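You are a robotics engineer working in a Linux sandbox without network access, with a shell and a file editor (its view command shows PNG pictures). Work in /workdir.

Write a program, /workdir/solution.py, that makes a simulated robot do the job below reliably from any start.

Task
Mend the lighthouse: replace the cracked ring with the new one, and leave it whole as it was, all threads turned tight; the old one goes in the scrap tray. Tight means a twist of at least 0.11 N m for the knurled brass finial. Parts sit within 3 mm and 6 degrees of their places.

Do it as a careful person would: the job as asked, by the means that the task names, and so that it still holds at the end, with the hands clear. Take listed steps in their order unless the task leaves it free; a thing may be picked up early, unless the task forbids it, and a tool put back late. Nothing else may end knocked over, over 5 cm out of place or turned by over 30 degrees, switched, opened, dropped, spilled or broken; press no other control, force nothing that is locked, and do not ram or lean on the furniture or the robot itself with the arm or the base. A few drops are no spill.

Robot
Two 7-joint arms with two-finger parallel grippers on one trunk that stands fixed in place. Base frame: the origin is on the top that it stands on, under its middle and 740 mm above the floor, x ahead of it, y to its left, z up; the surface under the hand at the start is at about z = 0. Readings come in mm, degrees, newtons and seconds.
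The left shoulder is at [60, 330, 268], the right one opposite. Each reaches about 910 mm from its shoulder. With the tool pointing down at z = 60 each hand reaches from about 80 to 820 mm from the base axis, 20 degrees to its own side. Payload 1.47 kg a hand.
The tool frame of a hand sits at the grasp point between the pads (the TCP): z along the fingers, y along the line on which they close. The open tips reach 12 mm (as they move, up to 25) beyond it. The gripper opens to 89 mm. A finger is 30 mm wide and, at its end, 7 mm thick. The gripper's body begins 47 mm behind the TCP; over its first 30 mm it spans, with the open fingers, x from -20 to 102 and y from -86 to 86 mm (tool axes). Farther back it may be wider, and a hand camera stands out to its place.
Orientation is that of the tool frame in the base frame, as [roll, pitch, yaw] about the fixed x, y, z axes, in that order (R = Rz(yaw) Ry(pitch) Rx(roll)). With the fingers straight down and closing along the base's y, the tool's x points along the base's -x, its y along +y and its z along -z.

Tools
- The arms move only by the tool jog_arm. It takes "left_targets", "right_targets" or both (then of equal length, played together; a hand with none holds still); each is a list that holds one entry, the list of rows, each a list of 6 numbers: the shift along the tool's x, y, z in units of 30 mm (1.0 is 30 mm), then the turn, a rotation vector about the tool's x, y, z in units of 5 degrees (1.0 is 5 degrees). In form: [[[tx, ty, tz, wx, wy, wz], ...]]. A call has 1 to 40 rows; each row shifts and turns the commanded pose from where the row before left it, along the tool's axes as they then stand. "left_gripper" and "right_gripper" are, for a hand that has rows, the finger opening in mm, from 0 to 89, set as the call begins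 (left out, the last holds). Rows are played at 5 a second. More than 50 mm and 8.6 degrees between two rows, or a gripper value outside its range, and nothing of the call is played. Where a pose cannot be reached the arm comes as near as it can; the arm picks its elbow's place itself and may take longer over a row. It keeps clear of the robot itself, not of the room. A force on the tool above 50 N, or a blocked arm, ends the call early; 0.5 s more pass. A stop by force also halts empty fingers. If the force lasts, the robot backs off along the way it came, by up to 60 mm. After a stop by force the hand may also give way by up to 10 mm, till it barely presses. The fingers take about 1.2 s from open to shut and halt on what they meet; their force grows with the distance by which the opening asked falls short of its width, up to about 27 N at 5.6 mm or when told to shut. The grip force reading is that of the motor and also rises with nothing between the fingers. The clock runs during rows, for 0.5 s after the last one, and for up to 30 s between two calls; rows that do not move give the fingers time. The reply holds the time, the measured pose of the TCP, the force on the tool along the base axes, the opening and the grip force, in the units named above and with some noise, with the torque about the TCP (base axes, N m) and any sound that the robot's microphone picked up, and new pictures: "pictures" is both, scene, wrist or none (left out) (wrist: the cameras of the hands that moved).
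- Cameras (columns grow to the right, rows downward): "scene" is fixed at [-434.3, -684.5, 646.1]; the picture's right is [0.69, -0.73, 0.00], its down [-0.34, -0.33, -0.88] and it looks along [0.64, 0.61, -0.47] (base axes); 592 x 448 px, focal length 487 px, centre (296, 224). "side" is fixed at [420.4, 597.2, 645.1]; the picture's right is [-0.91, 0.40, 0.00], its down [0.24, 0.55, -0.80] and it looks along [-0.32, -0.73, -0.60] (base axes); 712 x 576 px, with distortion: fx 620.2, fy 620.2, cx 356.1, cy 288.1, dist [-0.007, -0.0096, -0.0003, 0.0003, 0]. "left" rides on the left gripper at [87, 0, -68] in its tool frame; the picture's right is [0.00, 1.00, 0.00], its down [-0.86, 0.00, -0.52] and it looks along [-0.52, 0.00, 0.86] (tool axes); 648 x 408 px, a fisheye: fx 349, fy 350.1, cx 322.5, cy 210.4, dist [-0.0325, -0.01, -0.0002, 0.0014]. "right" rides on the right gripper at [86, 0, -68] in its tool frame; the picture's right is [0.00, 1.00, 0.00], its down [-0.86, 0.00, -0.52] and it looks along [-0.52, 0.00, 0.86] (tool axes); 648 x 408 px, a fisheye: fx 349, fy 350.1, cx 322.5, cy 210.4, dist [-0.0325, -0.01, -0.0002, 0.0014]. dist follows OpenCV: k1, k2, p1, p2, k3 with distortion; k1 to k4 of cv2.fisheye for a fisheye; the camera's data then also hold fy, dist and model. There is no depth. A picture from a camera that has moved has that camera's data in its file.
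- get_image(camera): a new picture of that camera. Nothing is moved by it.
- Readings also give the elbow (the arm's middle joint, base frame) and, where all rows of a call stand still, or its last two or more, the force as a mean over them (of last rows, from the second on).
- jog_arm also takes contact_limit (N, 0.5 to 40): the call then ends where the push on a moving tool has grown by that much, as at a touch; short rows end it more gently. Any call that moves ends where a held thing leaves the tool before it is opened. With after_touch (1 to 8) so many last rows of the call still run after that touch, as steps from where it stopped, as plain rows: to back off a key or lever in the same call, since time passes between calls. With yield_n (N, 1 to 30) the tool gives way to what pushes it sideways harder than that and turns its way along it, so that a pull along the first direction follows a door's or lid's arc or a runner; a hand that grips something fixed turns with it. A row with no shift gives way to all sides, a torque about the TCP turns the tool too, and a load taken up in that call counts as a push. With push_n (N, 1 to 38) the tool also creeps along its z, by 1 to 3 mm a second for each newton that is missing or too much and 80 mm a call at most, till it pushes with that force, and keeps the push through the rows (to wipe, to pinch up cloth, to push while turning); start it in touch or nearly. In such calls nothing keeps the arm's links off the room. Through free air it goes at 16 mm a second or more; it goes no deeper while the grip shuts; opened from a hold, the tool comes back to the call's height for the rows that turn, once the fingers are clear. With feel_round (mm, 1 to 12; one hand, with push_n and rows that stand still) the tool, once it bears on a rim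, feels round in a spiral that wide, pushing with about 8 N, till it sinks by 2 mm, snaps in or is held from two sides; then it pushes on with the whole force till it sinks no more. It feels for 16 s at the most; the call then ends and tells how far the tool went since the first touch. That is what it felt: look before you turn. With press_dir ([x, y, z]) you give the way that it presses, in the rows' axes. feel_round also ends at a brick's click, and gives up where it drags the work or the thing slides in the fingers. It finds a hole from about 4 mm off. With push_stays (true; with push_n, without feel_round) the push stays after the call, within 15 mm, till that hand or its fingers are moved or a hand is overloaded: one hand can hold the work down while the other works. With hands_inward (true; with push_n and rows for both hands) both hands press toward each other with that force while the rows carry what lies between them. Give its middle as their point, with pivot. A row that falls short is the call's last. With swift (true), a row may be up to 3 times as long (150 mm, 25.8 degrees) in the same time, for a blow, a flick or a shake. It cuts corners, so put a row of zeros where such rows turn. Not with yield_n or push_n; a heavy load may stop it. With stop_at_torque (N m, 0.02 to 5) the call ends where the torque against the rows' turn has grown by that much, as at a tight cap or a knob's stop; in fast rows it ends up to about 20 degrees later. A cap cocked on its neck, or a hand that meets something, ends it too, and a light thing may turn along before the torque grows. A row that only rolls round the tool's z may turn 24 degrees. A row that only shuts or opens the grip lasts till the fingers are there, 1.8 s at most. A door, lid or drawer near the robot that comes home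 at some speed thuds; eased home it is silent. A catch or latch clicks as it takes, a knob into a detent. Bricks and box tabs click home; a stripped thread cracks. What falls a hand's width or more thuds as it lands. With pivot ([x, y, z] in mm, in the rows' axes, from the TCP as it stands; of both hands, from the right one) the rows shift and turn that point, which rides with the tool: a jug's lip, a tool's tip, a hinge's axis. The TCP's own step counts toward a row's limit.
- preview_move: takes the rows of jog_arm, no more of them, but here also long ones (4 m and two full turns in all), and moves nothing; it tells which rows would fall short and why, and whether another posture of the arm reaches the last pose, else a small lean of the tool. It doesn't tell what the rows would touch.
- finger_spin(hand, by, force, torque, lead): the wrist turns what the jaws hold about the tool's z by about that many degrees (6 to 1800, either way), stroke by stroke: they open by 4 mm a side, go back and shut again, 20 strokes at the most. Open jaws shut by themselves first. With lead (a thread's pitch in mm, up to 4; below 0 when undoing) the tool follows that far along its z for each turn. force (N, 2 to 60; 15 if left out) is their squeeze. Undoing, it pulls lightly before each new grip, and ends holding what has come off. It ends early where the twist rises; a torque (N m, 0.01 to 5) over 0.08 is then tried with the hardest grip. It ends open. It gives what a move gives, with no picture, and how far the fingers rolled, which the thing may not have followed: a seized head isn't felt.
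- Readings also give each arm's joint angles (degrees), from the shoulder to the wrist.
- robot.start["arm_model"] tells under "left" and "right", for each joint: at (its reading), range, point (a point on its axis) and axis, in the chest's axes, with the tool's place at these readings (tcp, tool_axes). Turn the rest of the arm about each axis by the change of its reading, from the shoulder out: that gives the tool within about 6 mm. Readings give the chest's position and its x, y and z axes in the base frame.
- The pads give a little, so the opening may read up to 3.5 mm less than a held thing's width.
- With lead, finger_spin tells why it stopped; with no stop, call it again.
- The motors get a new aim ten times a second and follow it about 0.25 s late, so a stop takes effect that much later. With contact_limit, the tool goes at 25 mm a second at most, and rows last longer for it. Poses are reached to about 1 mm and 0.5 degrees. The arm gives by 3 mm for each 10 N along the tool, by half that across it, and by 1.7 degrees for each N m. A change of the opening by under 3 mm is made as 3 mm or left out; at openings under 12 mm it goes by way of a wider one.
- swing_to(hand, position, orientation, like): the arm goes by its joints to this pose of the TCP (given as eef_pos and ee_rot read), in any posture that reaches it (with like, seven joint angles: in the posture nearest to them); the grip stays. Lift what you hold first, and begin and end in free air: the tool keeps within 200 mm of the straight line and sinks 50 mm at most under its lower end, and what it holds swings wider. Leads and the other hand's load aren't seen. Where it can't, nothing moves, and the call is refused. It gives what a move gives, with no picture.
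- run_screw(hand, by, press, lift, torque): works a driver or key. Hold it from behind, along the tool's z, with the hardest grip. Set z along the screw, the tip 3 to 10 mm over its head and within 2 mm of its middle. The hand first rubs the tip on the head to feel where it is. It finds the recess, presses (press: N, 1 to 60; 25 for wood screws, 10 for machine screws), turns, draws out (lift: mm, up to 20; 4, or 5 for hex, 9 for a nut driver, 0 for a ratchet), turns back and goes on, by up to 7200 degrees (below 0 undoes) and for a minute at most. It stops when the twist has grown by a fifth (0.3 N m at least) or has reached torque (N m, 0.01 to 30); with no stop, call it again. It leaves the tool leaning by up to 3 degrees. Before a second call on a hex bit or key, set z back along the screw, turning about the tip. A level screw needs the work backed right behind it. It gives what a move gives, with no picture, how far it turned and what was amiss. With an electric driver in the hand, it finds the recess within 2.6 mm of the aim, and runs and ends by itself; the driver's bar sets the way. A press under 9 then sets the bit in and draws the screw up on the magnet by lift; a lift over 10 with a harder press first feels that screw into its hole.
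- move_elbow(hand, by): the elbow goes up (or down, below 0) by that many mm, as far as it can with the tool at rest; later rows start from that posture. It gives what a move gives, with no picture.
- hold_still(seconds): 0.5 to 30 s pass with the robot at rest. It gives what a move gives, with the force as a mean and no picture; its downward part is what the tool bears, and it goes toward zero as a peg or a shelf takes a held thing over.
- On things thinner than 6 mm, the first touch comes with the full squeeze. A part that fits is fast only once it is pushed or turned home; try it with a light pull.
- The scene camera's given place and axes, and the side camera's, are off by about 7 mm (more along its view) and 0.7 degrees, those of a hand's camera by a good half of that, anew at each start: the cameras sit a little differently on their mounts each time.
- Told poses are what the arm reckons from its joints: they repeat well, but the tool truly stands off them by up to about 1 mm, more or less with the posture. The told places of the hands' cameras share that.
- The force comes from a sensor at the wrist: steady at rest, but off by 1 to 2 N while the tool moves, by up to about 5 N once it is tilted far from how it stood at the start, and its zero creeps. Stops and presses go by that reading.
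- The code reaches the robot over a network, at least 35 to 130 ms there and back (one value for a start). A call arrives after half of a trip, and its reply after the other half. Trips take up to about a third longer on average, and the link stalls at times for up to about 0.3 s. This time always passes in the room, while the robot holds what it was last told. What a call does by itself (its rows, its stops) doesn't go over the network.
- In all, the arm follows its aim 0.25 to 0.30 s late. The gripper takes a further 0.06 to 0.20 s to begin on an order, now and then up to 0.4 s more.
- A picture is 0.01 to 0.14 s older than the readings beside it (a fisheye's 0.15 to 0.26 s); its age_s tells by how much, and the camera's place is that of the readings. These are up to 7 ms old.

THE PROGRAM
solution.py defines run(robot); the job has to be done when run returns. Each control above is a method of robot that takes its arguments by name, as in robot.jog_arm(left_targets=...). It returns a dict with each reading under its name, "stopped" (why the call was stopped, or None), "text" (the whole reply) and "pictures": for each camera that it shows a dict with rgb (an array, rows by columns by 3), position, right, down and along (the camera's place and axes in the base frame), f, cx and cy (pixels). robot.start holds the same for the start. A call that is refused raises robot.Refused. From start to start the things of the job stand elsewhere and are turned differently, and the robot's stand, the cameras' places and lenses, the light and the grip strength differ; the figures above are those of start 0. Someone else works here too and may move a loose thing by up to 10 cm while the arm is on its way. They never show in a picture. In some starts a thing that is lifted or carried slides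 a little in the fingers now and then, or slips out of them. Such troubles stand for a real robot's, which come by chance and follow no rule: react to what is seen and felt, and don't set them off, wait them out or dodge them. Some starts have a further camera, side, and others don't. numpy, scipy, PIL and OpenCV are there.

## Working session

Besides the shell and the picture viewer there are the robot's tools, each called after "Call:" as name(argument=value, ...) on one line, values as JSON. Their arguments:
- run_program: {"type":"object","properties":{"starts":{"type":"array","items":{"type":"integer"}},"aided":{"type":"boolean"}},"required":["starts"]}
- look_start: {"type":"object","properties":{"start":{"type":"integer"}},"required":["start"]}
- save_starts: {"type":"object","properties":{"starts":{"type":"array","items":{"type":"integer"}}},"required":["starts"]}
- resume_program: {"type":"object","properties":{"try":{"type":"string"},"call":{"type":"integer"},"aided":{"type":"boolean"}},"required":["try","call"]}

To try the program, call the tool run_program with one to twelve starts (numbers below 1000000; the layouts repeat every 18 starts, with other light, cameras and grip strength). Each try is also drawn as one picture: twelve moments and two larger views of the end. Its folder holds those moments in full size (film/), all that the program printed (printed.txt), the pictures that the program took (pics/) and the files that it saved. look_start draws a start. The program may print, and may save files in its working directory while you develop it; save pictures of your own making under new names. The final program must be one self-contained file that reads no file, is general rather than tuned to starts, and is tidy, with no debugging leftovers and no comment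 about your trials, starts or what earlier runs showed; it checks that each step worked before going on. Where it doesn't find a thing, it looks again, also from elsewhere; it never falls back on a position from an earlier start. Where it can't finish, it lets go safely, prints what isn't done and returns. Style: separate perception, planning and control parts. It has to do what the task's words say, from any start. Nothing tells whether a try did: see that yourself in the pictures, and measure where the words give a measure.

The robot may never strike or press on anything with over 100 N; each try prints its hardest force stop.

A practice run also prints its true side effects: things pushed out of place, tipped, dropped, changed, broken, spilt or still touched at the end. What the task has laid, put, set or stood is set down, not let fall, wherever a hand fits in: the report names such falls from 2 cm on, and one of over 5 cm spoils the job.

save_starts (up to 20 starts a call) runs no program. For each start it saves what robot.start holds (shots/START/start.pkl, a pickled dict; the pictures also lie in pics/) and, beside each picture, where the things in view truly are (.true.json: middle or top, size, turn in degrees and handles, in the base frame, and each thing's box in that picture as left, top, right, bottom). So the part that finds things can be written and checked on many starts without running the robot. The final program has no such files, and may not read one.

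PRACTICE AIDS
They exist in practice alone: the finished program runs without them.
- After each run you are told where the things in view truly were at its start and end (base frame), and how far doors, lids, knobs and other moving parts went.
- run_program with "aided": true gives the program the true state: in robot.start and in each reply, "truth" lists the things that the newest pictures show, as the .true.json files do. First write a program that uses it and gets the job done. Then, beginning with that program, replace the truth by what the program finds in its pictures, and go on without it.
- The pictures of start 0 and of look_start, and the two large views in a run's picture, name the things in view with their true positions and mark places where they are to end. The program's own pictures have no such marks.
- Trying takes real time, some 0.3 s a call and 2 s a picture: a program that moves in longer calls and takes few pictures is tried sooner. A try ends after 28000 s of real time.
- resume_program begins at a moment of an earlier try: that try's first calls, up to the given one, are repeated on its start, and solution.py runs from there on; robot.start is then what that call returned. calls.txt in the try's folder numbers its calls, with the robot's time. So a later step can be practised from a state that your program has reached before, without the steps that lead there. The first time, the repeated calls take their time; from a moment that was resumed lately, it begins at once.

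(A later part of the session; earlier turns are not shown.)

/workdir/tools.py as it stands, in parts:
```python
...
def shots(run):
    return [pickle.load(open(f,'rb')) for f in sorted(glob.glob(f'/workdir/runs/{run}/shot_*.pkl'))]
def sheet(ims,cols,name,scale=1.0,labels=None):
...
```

```bash
cd /workdir && echo ---- && cat tools.py && echo ---- && cat dev/base.py && echo ---- && cat dev/e9.py && ls . runs dev v
```

```text
----
import pickle, json, glob, numpy as np, cv2
def load(s):
    return pickle.load(open(f'/workdir/shots/{s}/start.pkl','rb'))
def truth(s):
    T={}
    for f in glob.glob(f'/workdir/shots/{s}/pics/*.true.json'):
        for t in json.load(open(f))['things']:
            T[t['name']]=t
    return T
def shots(run):
    return [pickle.load(open(f,'rb')) for f in sorted(glob.glob(f'/workdir/runs/{run}/shot_*.pkl'))]
def sheet(ims,cols,name,scale=1.0,labels=None):
    ims=[np.ascontiguousarray(i[:,:,::-1]) for i in ims]
    H=max(i.shape[0] for i in ims);W=max(i.shape[1] for i in ims)
    out=[]
    for k,i in enumerate(ims):
        i=cv2.copyMakeBorder(i,0,H-i.shape[0],0,W-i.shape[1],0)
        i=cv2.resize(i,None,fx=scale,fy=scale,interpolation=cv2.INTER_CUBIC if scale>1 else cv2.INTER_AREA)
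        if labels: cv2.putText(i,str(labels[k]),(4,16),0,0.55,(0,255,0),1)
        out.append(i)
    while len(out)%cols: out.append(np.zeros_like(out[0]))
    cv2.imwrite('/workdir/v/'+name+'.png',np.vstack([np.hstack(out[i:i+cols]) for i in range(0,len(out),cols)]))
def proj(pic,P):
    P=np.asarray(P,float); d=P-pic['position']
    x=d@pic['right'];y=d@pic['down'];z=d@pic['along']
    fy=pic.get('fy',pic['f'])
    if pic.get('model')=='fisheye':
        r=np.hypot(x,y);th=np.arctan2(r,z);k=pic['dist'];t2=th*th
        s=th*(1+t2*(k[0]+t2*(k[1]+t2*(k[2]+t2*k[3]))))/np.maximum(r,1e-9)
        return np.stack([pic['cx']+pic['f']*x*s,pic['cy']+fy*y*s],-1)
    a=x/z;b=y/z
    if 'dist' in pic:
        k=pic['dist'];r2=a*a+b*b;g=1+r2*(k[0]+r2*(k[1]+r2*k[4]))
        a,b=a*g+2*k[2]*a*b+k[3]*(r2+2*a*a),b*g+k[2]*(r2+2*b*b)+2*k[3]*a*b
    return np.stack([pic['cx']+pic['f']*a,pic['cy']+fy*b],-1)
def sample(pic,P):
    uv=proj(pic,P).astype(np.float32)
    return cv2.remap(pic['rgb'],uv[...,0],uv[...,1],cv2.INTER_CUBIC)
----
import numpy as np, cv2, pickle, time
from scipy.spatial.transform import Rotation as Rot
def rpy(a): return Rot.from_euler('xyz',a,degrees=True).as_matrix()
def to_rpy(R): return Rot.from_matrix(R).as_euler('xyz',degrees=True).tolist()
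def hand_R(az,tilt=0.):
    """camera side (tool +x) toward azimuth az; tilt>0 leans the wrist toward az"""
    R=rpy([180,0,az])
    return R@Rot.from_euler('y',-tilt,degrees=True).as_matrix()
class X:
    def __init__(s,robot):
        s.r=robot; s.last=robot.start; s.n=0; s.cmd={h:s.pose(h) for h in('left','right')}
    def pose(s,h): return np.array(s.last[h+'_eef_pos']),rpy(s.last[h+'_ee_rot'])
    def rows(s,h,p,R,step=30,ang=7):
        p0,R0=s.pose(h); p=np.array(p,float)
        w=Rot.from_matrix(R0.T@R).as_rotvec()
        n=int(max(1,np.ceil(np.linalg.norm(p-p0)/step),np.ceil(np.degrees(np.linalg.norm(w))/ang)))
        rows=[];Rc=R0
        for i in range(n):
            rows.append((Rc.T@(p-p0)/n/30).tolist()+(np.degrees(w)/n/5).tolist())
            Rc=Rc@Rot.from_rotvec(w/n).as_matrix()
        return rows
    def jog(s,h,rows,grip=None,**k):
        if grip is not None: k[h+'_gripper']=grip
        s.last=s.r.jog_arm(**{h+'_targets':[rows]},**k)
        p,R=s.cmd[h]
        for r in rows:
            p=p+R@np.array(r[:3])*30; R=R@Rot.from_rotvec(np.array(r[3:])*5,degrees=True).as_matrix()
        if s.last['stopped'] or 'push_n' in k: p=s.pose(h)[0]
        if s.last['stopped'] and 'stop_at_torque' in k: R=s.pose(h)[1]
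        s.cmd[h]=(p,R)
        return s.last
    def move(s,h,p,R,step=30,ang=7,grip=None,**k):
        rows=s.rows(h,p,R,step,ang)
        for i in range(0,len(rows),40): s.jog(h,rows[i:i+40],grip,**k)
        q,Q=s.pose(h)
        print('move',h,np.round(p,1),'err',np.round(q-p,1),round(np.degrees(Rot.from_matrix(Q.T@R).magnitude()),1),'F',s.last[h+'_contact_force'],'T',s.last[h+'_ft_torque'],'op',s.last[h+'_opening'],s.last[h+'_finger_force'],'J7',s.last[h+'_joint angles'][6],(s.last['stopped'] or '')[:60])
        return s.last
    def grip(s,h,w):
        s.jog(h,[[0]*6]*3,w); print('grip',w,s.last[h+'_opening'],s.last[h+'_finger_force'],s.last[h+'_contact_force'],s.last[h+'_ft_torque'],s.last[h+'_eef_pos'])
    def shot(s,h,tag=''):
        r=s.r.get_image(camera=h)
        d=dict(pic=r['pictures'][h],pose=s.pose(h) if h in('left','right') else None,truth=r.get('truth'),tag=tag,opening=s.last.get(h+'_opening'))
        pickle.dump(d,open(f'shot_{s.n:03d}_{h}_{tag}.pkl','wb')); s.n+=1
        return r
def tr(x,*names):
    T={t['name']:t for t in x.r.get_image(camera='scene')['truth']}
    print('   truth',*[(k,t.get('centre'),t.get('yaw'),t.get('tilt')) for k in names for n,t in T.items() if k in n])
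    return T
def u(a): return np.array([np.cos(np.radians(a)),np.sin(np.radians(a)),0])
def brief(r):
    print('\n'.join('   | '+l for l in r['text'].split('\n') if not l.startswith(('left','right','chest','t:'))))
    print('   t',r['t'],r['stopped'],[ (h,r[h+'_eef_pos'],r[h+'_ee_rot'],r[h+'_contact_force'],r[h+'_ft_torque'],r[h+'_opening'],r[h+'_finger_force']) for h in ('right',)])
def ext(w): return 12+55*(np.sqrt(1-((35.465-(88.8-w)/2)/55)**2)-0.7643)
----
SH={'left':np.array([60,330.]),'right':np.array([60,-330.])}
def wrap(a): return (a+180)%360-180
def azof(R): return np.degrees(np.arctan2(R[0,1],-R[1,1]))
def armaz(h,p): return np.degrees(np.arctan2(p[1]-SH[h][1],p[0]-SH[h][0]))
def tiltof(R):
    return np.degrees(np.arctan2(-R[:,2]@u(azof(R)),-R[2,2]))
def go(x,h,p,az,tilt=0.,grip=None):
    p0,R0=x.pose(h); p=np.array(p,float)
    j7=x.last[h+'_joint angles'][6]*(1 if h=='left' else -1)
    rel0=j7+wrap(azof(R0)-armaz(h,p0)-j7); a0=armaz(h,p0)+rel0
    a1=armaz(h,p)+wrap(az-armaz(h,p)); t0=tiltof(R0)
    n=int(max(1,np.ceil(np.linalg.norm(p-p0)/35),np.ceil(np.hypot(a1-a0,tilt-t0)/8)))
    rows=[];pc,Rc=p0,R0
    for i in range(1,n+1):
        s=i/n; pn=p0+(p-p0)*s; Rn=hand_R(a0+(a1-a0)*s,t0+(tilt-t0)*s)
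        rows.append((Rc.T@(pn-pc)/30).tolist()+(Rot.from_matrix(Rc.T@Rn).as_rotvec(degrees=True)/5).tolist()); pc,Rc=pn,Rn
    for i in range(0,len(rows),40): x.jog(h,rows[i:i+40],grip)
    q,Q=x.pose(h)
    print(h,np.round(p),round(az),tilt,'err',np.round(q-p,1),round(np.degrees(Rot.from_matrix(Q.T@Rc).magnitude()),1),'J',x.last[h+'_joint angles'],'E',x.last[h+'_elbow'],x.last['stopped'],[l for l in x.last['text'].split('\n') if not l.startswith(('left','right','chest','t:'))])
def run(robot):
    x=X(robot); Z=np.array([0,0,1.])
    T={t['name']:t for t in robot.start['truth']}
    L=np.array(T['cracked ring']['centre'])*[1,1,0]; N=np.array(T['new ring']['centre'])*[1,1,0]; TR=np.array(T['mayak scrap']['top'])*[1,1,0]
    order=['left','right'] if x.pose('left')[0][1]+x.pose('right')[0][1]>0 else ['right','left']
    for h in order: go(x,h,[400,SH[h][1]*1.1,400],0)
    for c in robot.start['pictures']: x.shot(c,'survey')
    h=max(SH,key=lambda h:np.linalg.norm(L[:2]-SH[h]))
    if np.linalg.norm(L[:2]-SH['right'])>330: h='right'
    a=armaz(h,L)
    go(x,h,L+330*Z,a); x.shot(h,'cal')
    for d,z in ((-90,300),(-90,205),(0,205),(90,205)):
        go(x,h,L+z*Z,a+d); x.shot(h,'cal')
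    go(x,h,L+260*Z,0)
    if np.linalg.norm(N[:2]-SH[h])<700:
        go(x,h,N+[30,0,220],0); x.shot(h,'ring')
    if np.linalg.norm(TR[:2]-SH[h])<700:
        go(x,h,TR+[40,0,250],0); x.shot(h,'tray')
    x.grip(h,0); x.grip(h,0)
.:
dev
pics
runs
shots
solution.py
start0
tools.py
v

dev:
base.py
e1.py
e2.py
e3.py
e4.py
e5.py
e6.py
e7.py
e8.py
e9.py

runs:
002_start3
003_start3
004_start3
005_start3
006_start3
007_start3
008_start3
009_start3
010_start0
010_start1
010_start2
010_start3
010_start4
010_start5

v:
a.png
b.png
left0.png
left1.png
right0.png
right1.png
scene0.png
scene1.png
side0.png
side1.png
```

```bash
cd /workdir && python3 -c "
from tools import *
for s in range(6):
    S=shots(f'010_start{s}')
    sheet([d['pic']['rgb'] for d in S],4,f'c{s}',0.62,[d['tag']+str(i) for i,d in enumerate(S)])
    print(s,len(S))
"
```

```text
0 11
1 11
2 11
3 11
4 11
5 11
```

View /workdir/v/c0.png

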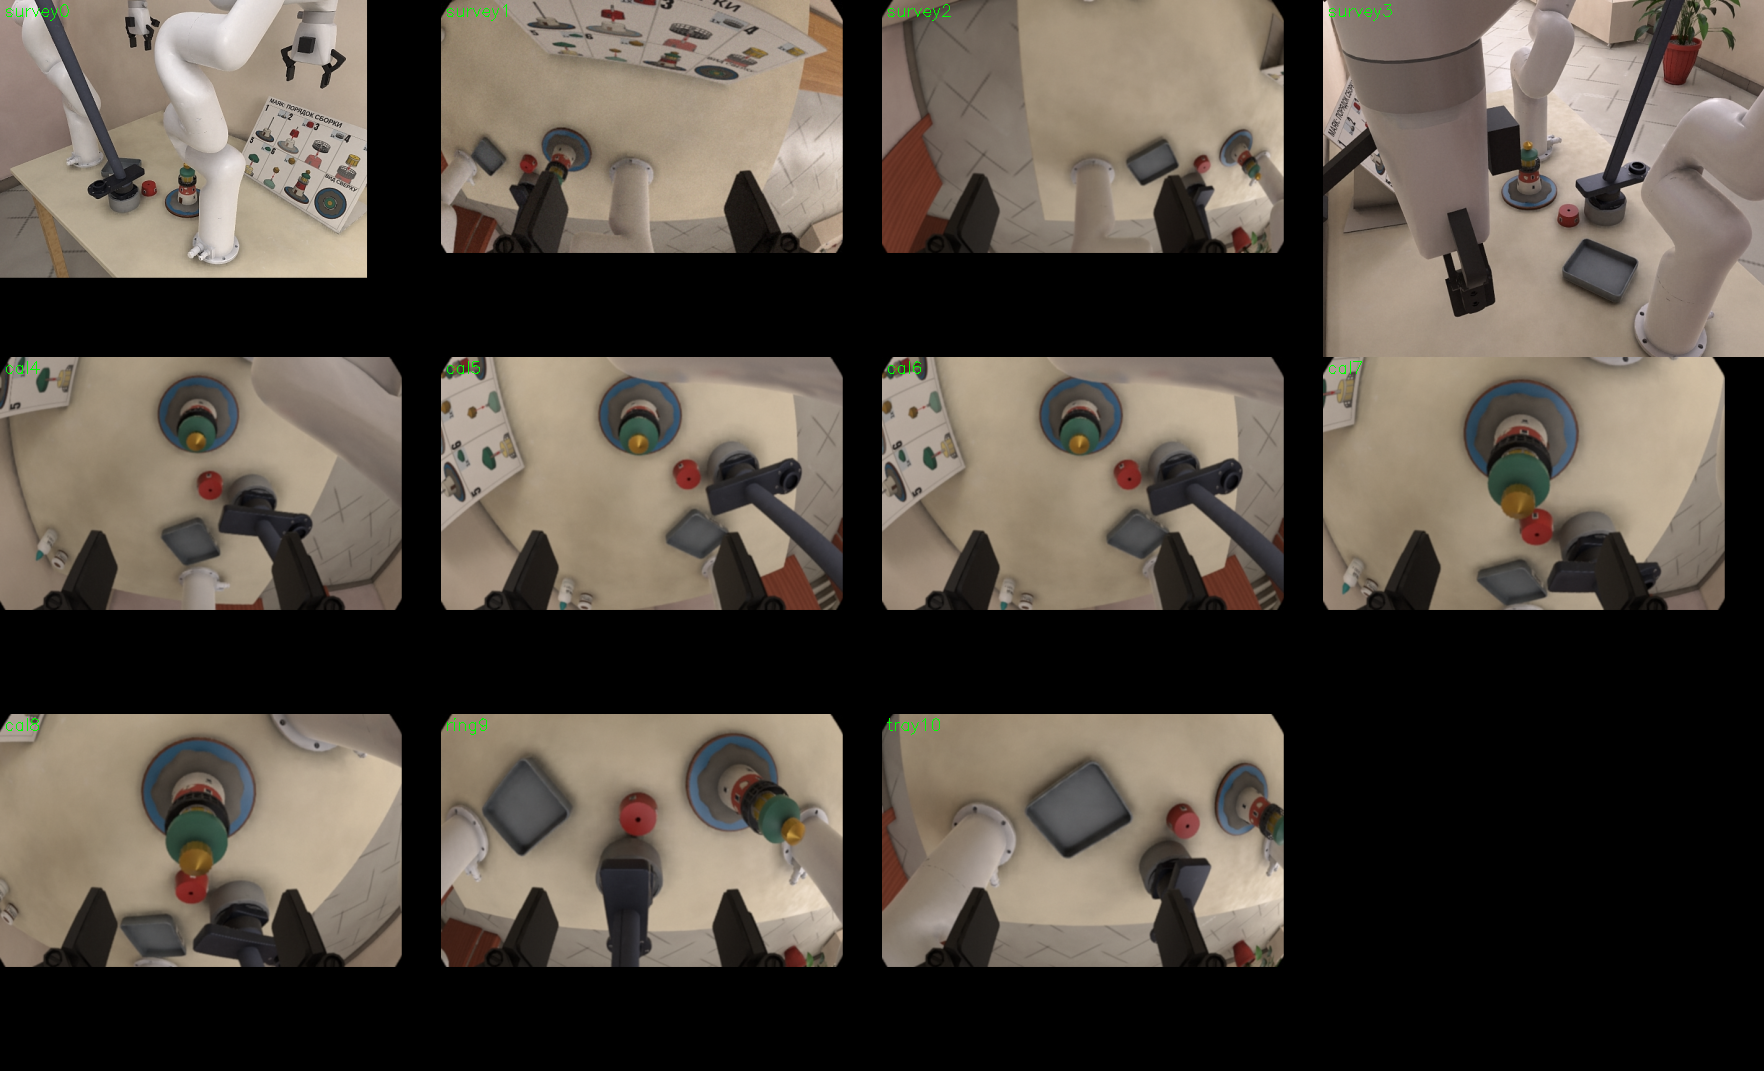

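View /workdir/v/c2.png

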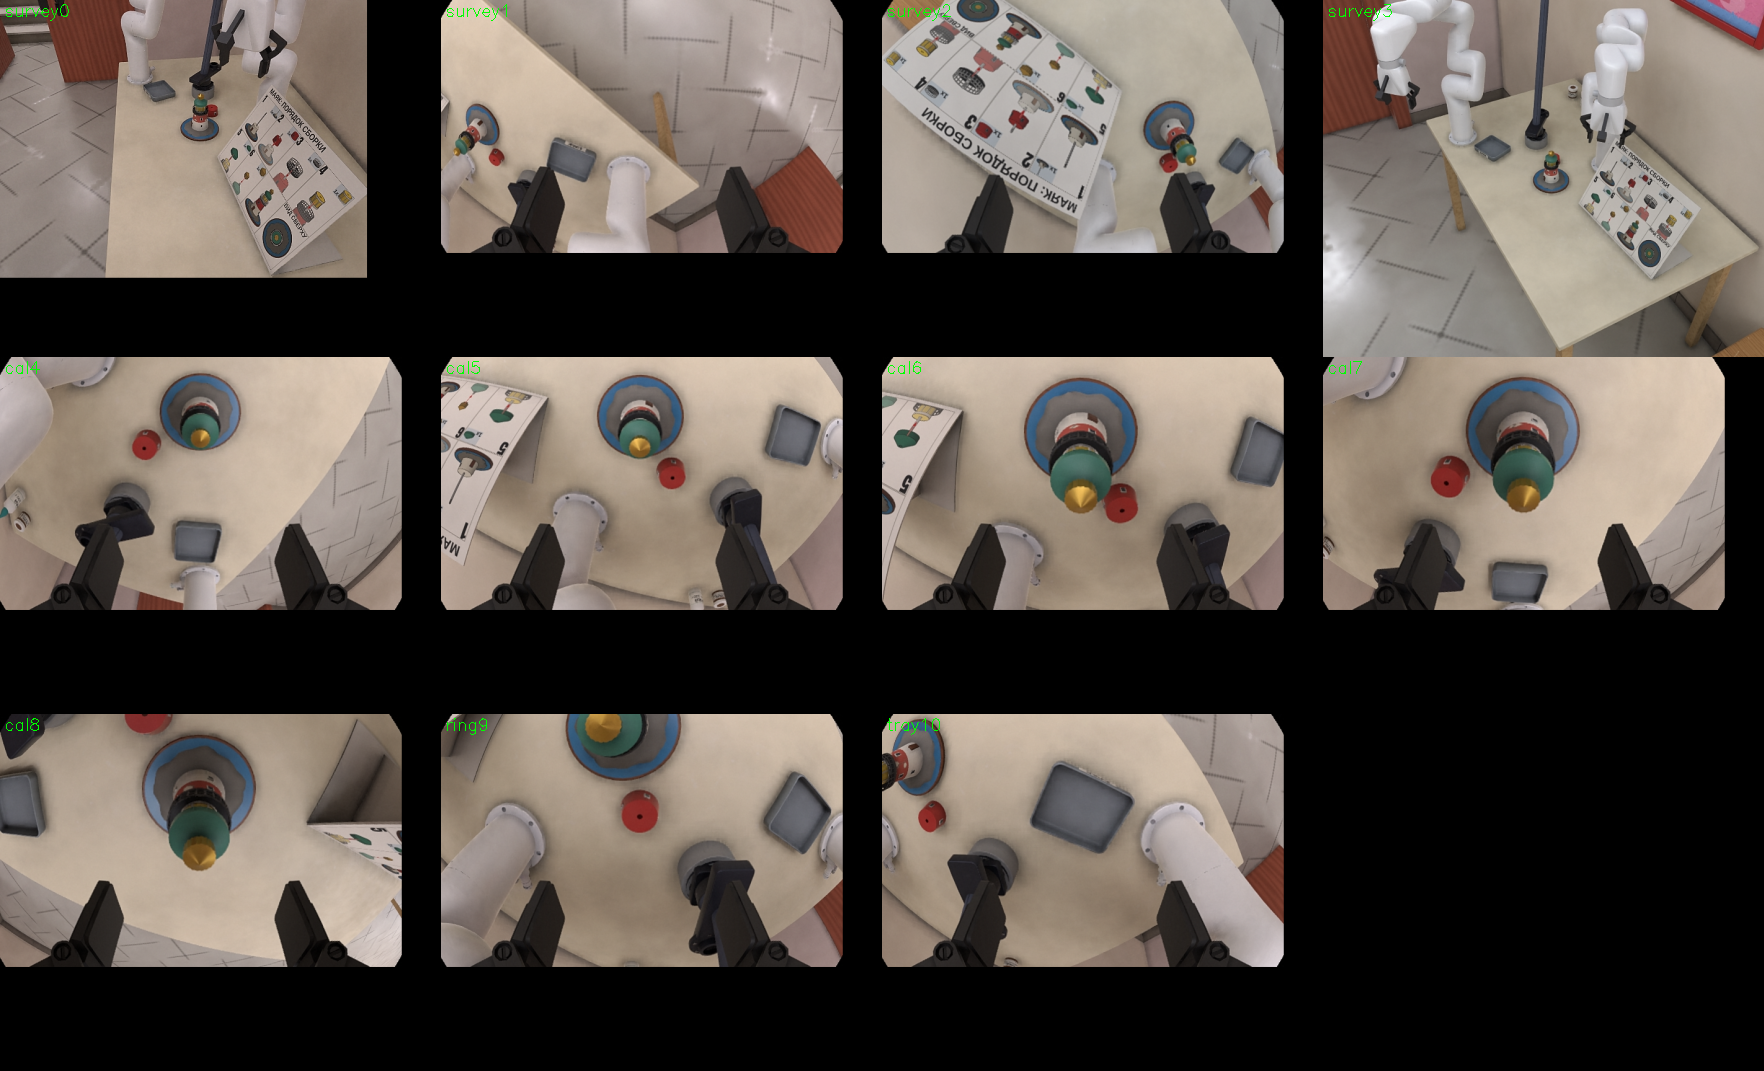

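```bash
cd /workdir && python3 -c "
from tools import *
S=shots('005_start3')
print([(i,d['tag']) for i,d in enumerate(S)])
sheet([d['pic']['rgb'] for d in S][:16],4,'a',0.72,[d['tag']+str(i) for i,d in enumerate(S)])
S=shots('006_start3')+shots('007_start3')
print([(i,d['tag']) for i,d in enumerate(S)])
sheet([d['pic']['rgb'] for d in S][:20],4,'b',0.72,[d['tag']+str(i) for i,d in enumerate(S)])
"; cat runs/010_start0/printed.txt | cut -c1-260
```

```text
[(0, 'finial_down'), (1, 'finial_down2'), (2, 'roof_above'), (3, 'roof_held'), (4, 'roof_up'), (5, 'roof_up2'), (6, 'roof_down'), (7, 'roof_down2'), (8, 'lantern_above'), (9, 'lantern_held'), (10, 'lantern_up'), (11, 'lantern_up2'), (12, 'lantern_down'), (13, 'lantern_down2'), (14, 'gallery_above'), (15, 'gallery_held'), (16, 'gallery_up'), (17, 'gallery_up2'), (18, 'gallery_down'), (19, 'gallery_down2'), (20, 'rod'), (21, 'rod'), (22, 'rod')]
[(0, 'tilt_above'), (1, 'tilt_at'), (2, 'tilt_held'), (3, 'old_up'), (4, 'old_up'), (5, 'old_tray'), (6, 'tray'), (7, 'new'), (8, 'new'), (9, 'new_held'), (10, 'new_up'), (11, 'new_in'), (12, 'new_in'), (13, 'new_on'), (14, 'gallery_table'), (15, 'gallery_held'), (16, 'gallery_on'), (17, 'lantern_table'), (18, 'lantern_held'), (19, 'lantern_on'), (20, 'roof_table'), (21, 'roof_held'), (22, 'roof_on'), (23, 'finial_table'), (24, 'finial_held'), (25, 'finial_on')]
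right [ 400. -363.  400.] 0 0.0 err [ 0.3 -0.3  0.2] 0.2 J [-8.9, -24.7, 2.4, 112.5, 1.1, 91.9, -6.7] E [-13.9, -316.0, 555.8] None []
left [400. 363. 400.] 0 0.0 err [0.7 1.1 0.5] 0.2 J [5.1, -24.6, -7.9, 112.1, -3.1, 92.3, -2.2] E [-14.0, 343.9, 555.9] None []
left [ 140. -150.  330.] -81 0.0 err [-2.2 -0.5 -1.8] 0.4 J [39.9, 2.4, 42.0, 98.2, -1.7, 80.4, 1.5] E [76.9, 270.1, 559.1] None []
left [ 140. -150.  300.] -171 0.0 err [-1.1  0.1 18.8] 59.8 J [39.2, 2.2, 42.5, 100.0, -1.8, 78.7, -28.7] E [76.0, 271.0, 559.0] None []
left [ 140. -150.  205.] -171 0.0 err [-1.100e+00  1.000e-01  1.138e+02] 59.9 J [39.2, 2.3, 42.5, 100.0, -1.8, 78.7, -28.6] E [76.9, 271.2, 559.1] None []
left [ 140. -150.  205.] -81 0.0 err [-0.5 -0.4  0.3] 0.3 J [40.4, 5.9, 41.4, 115.5, -4.3, 60.0, 3.5] E [90.1, 259.0, 555.0] None []
left [ 140. -150.  205.] 9 0.0 err [0.2 0.  0.2] 76.1 J [41.1, 5.7, 40.6, 115.7, -4.2, 59.9, 17.0] E [89.0, 259.0, 556.1] None []
left [ 140. -150.  260.] 0 0.0 err [  0.1  -0.1 -54.8] 66.7 J [41.1, 5.7, 40.6, 115.6, -4.2, 59.9, 17.0] E [89.0, 259.0, 556.1] None []
left [123. -13. 220.] 0 0.0 err [-0.6 -0.3  0.4] 0.3 J [38.3, -29.5, 36.8, 140.4, 18.8, 64.9, 63.5] E [-43.9, 371.9, 544.1] None []
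left [146. 160. 250.] 0 0.0 err [-0.4 -0.1  0.2] 0.3 J [42.6, -64.1, 13.3, 157.0, 12.2, 86.5, 47.8] E [-125.9, 484.0, 442.0] None []
grip 0 0.0 21.9 [0.0, -0.4, 0.2] [0.07, -0.01, -0.01] [145.7, 159.8, 250.1]
grip 0 0.0 21.6 [0.0, -0.3, 0.2] [0.04, -0.02, -0.01] [145.7, 159.8, 250.1]
```

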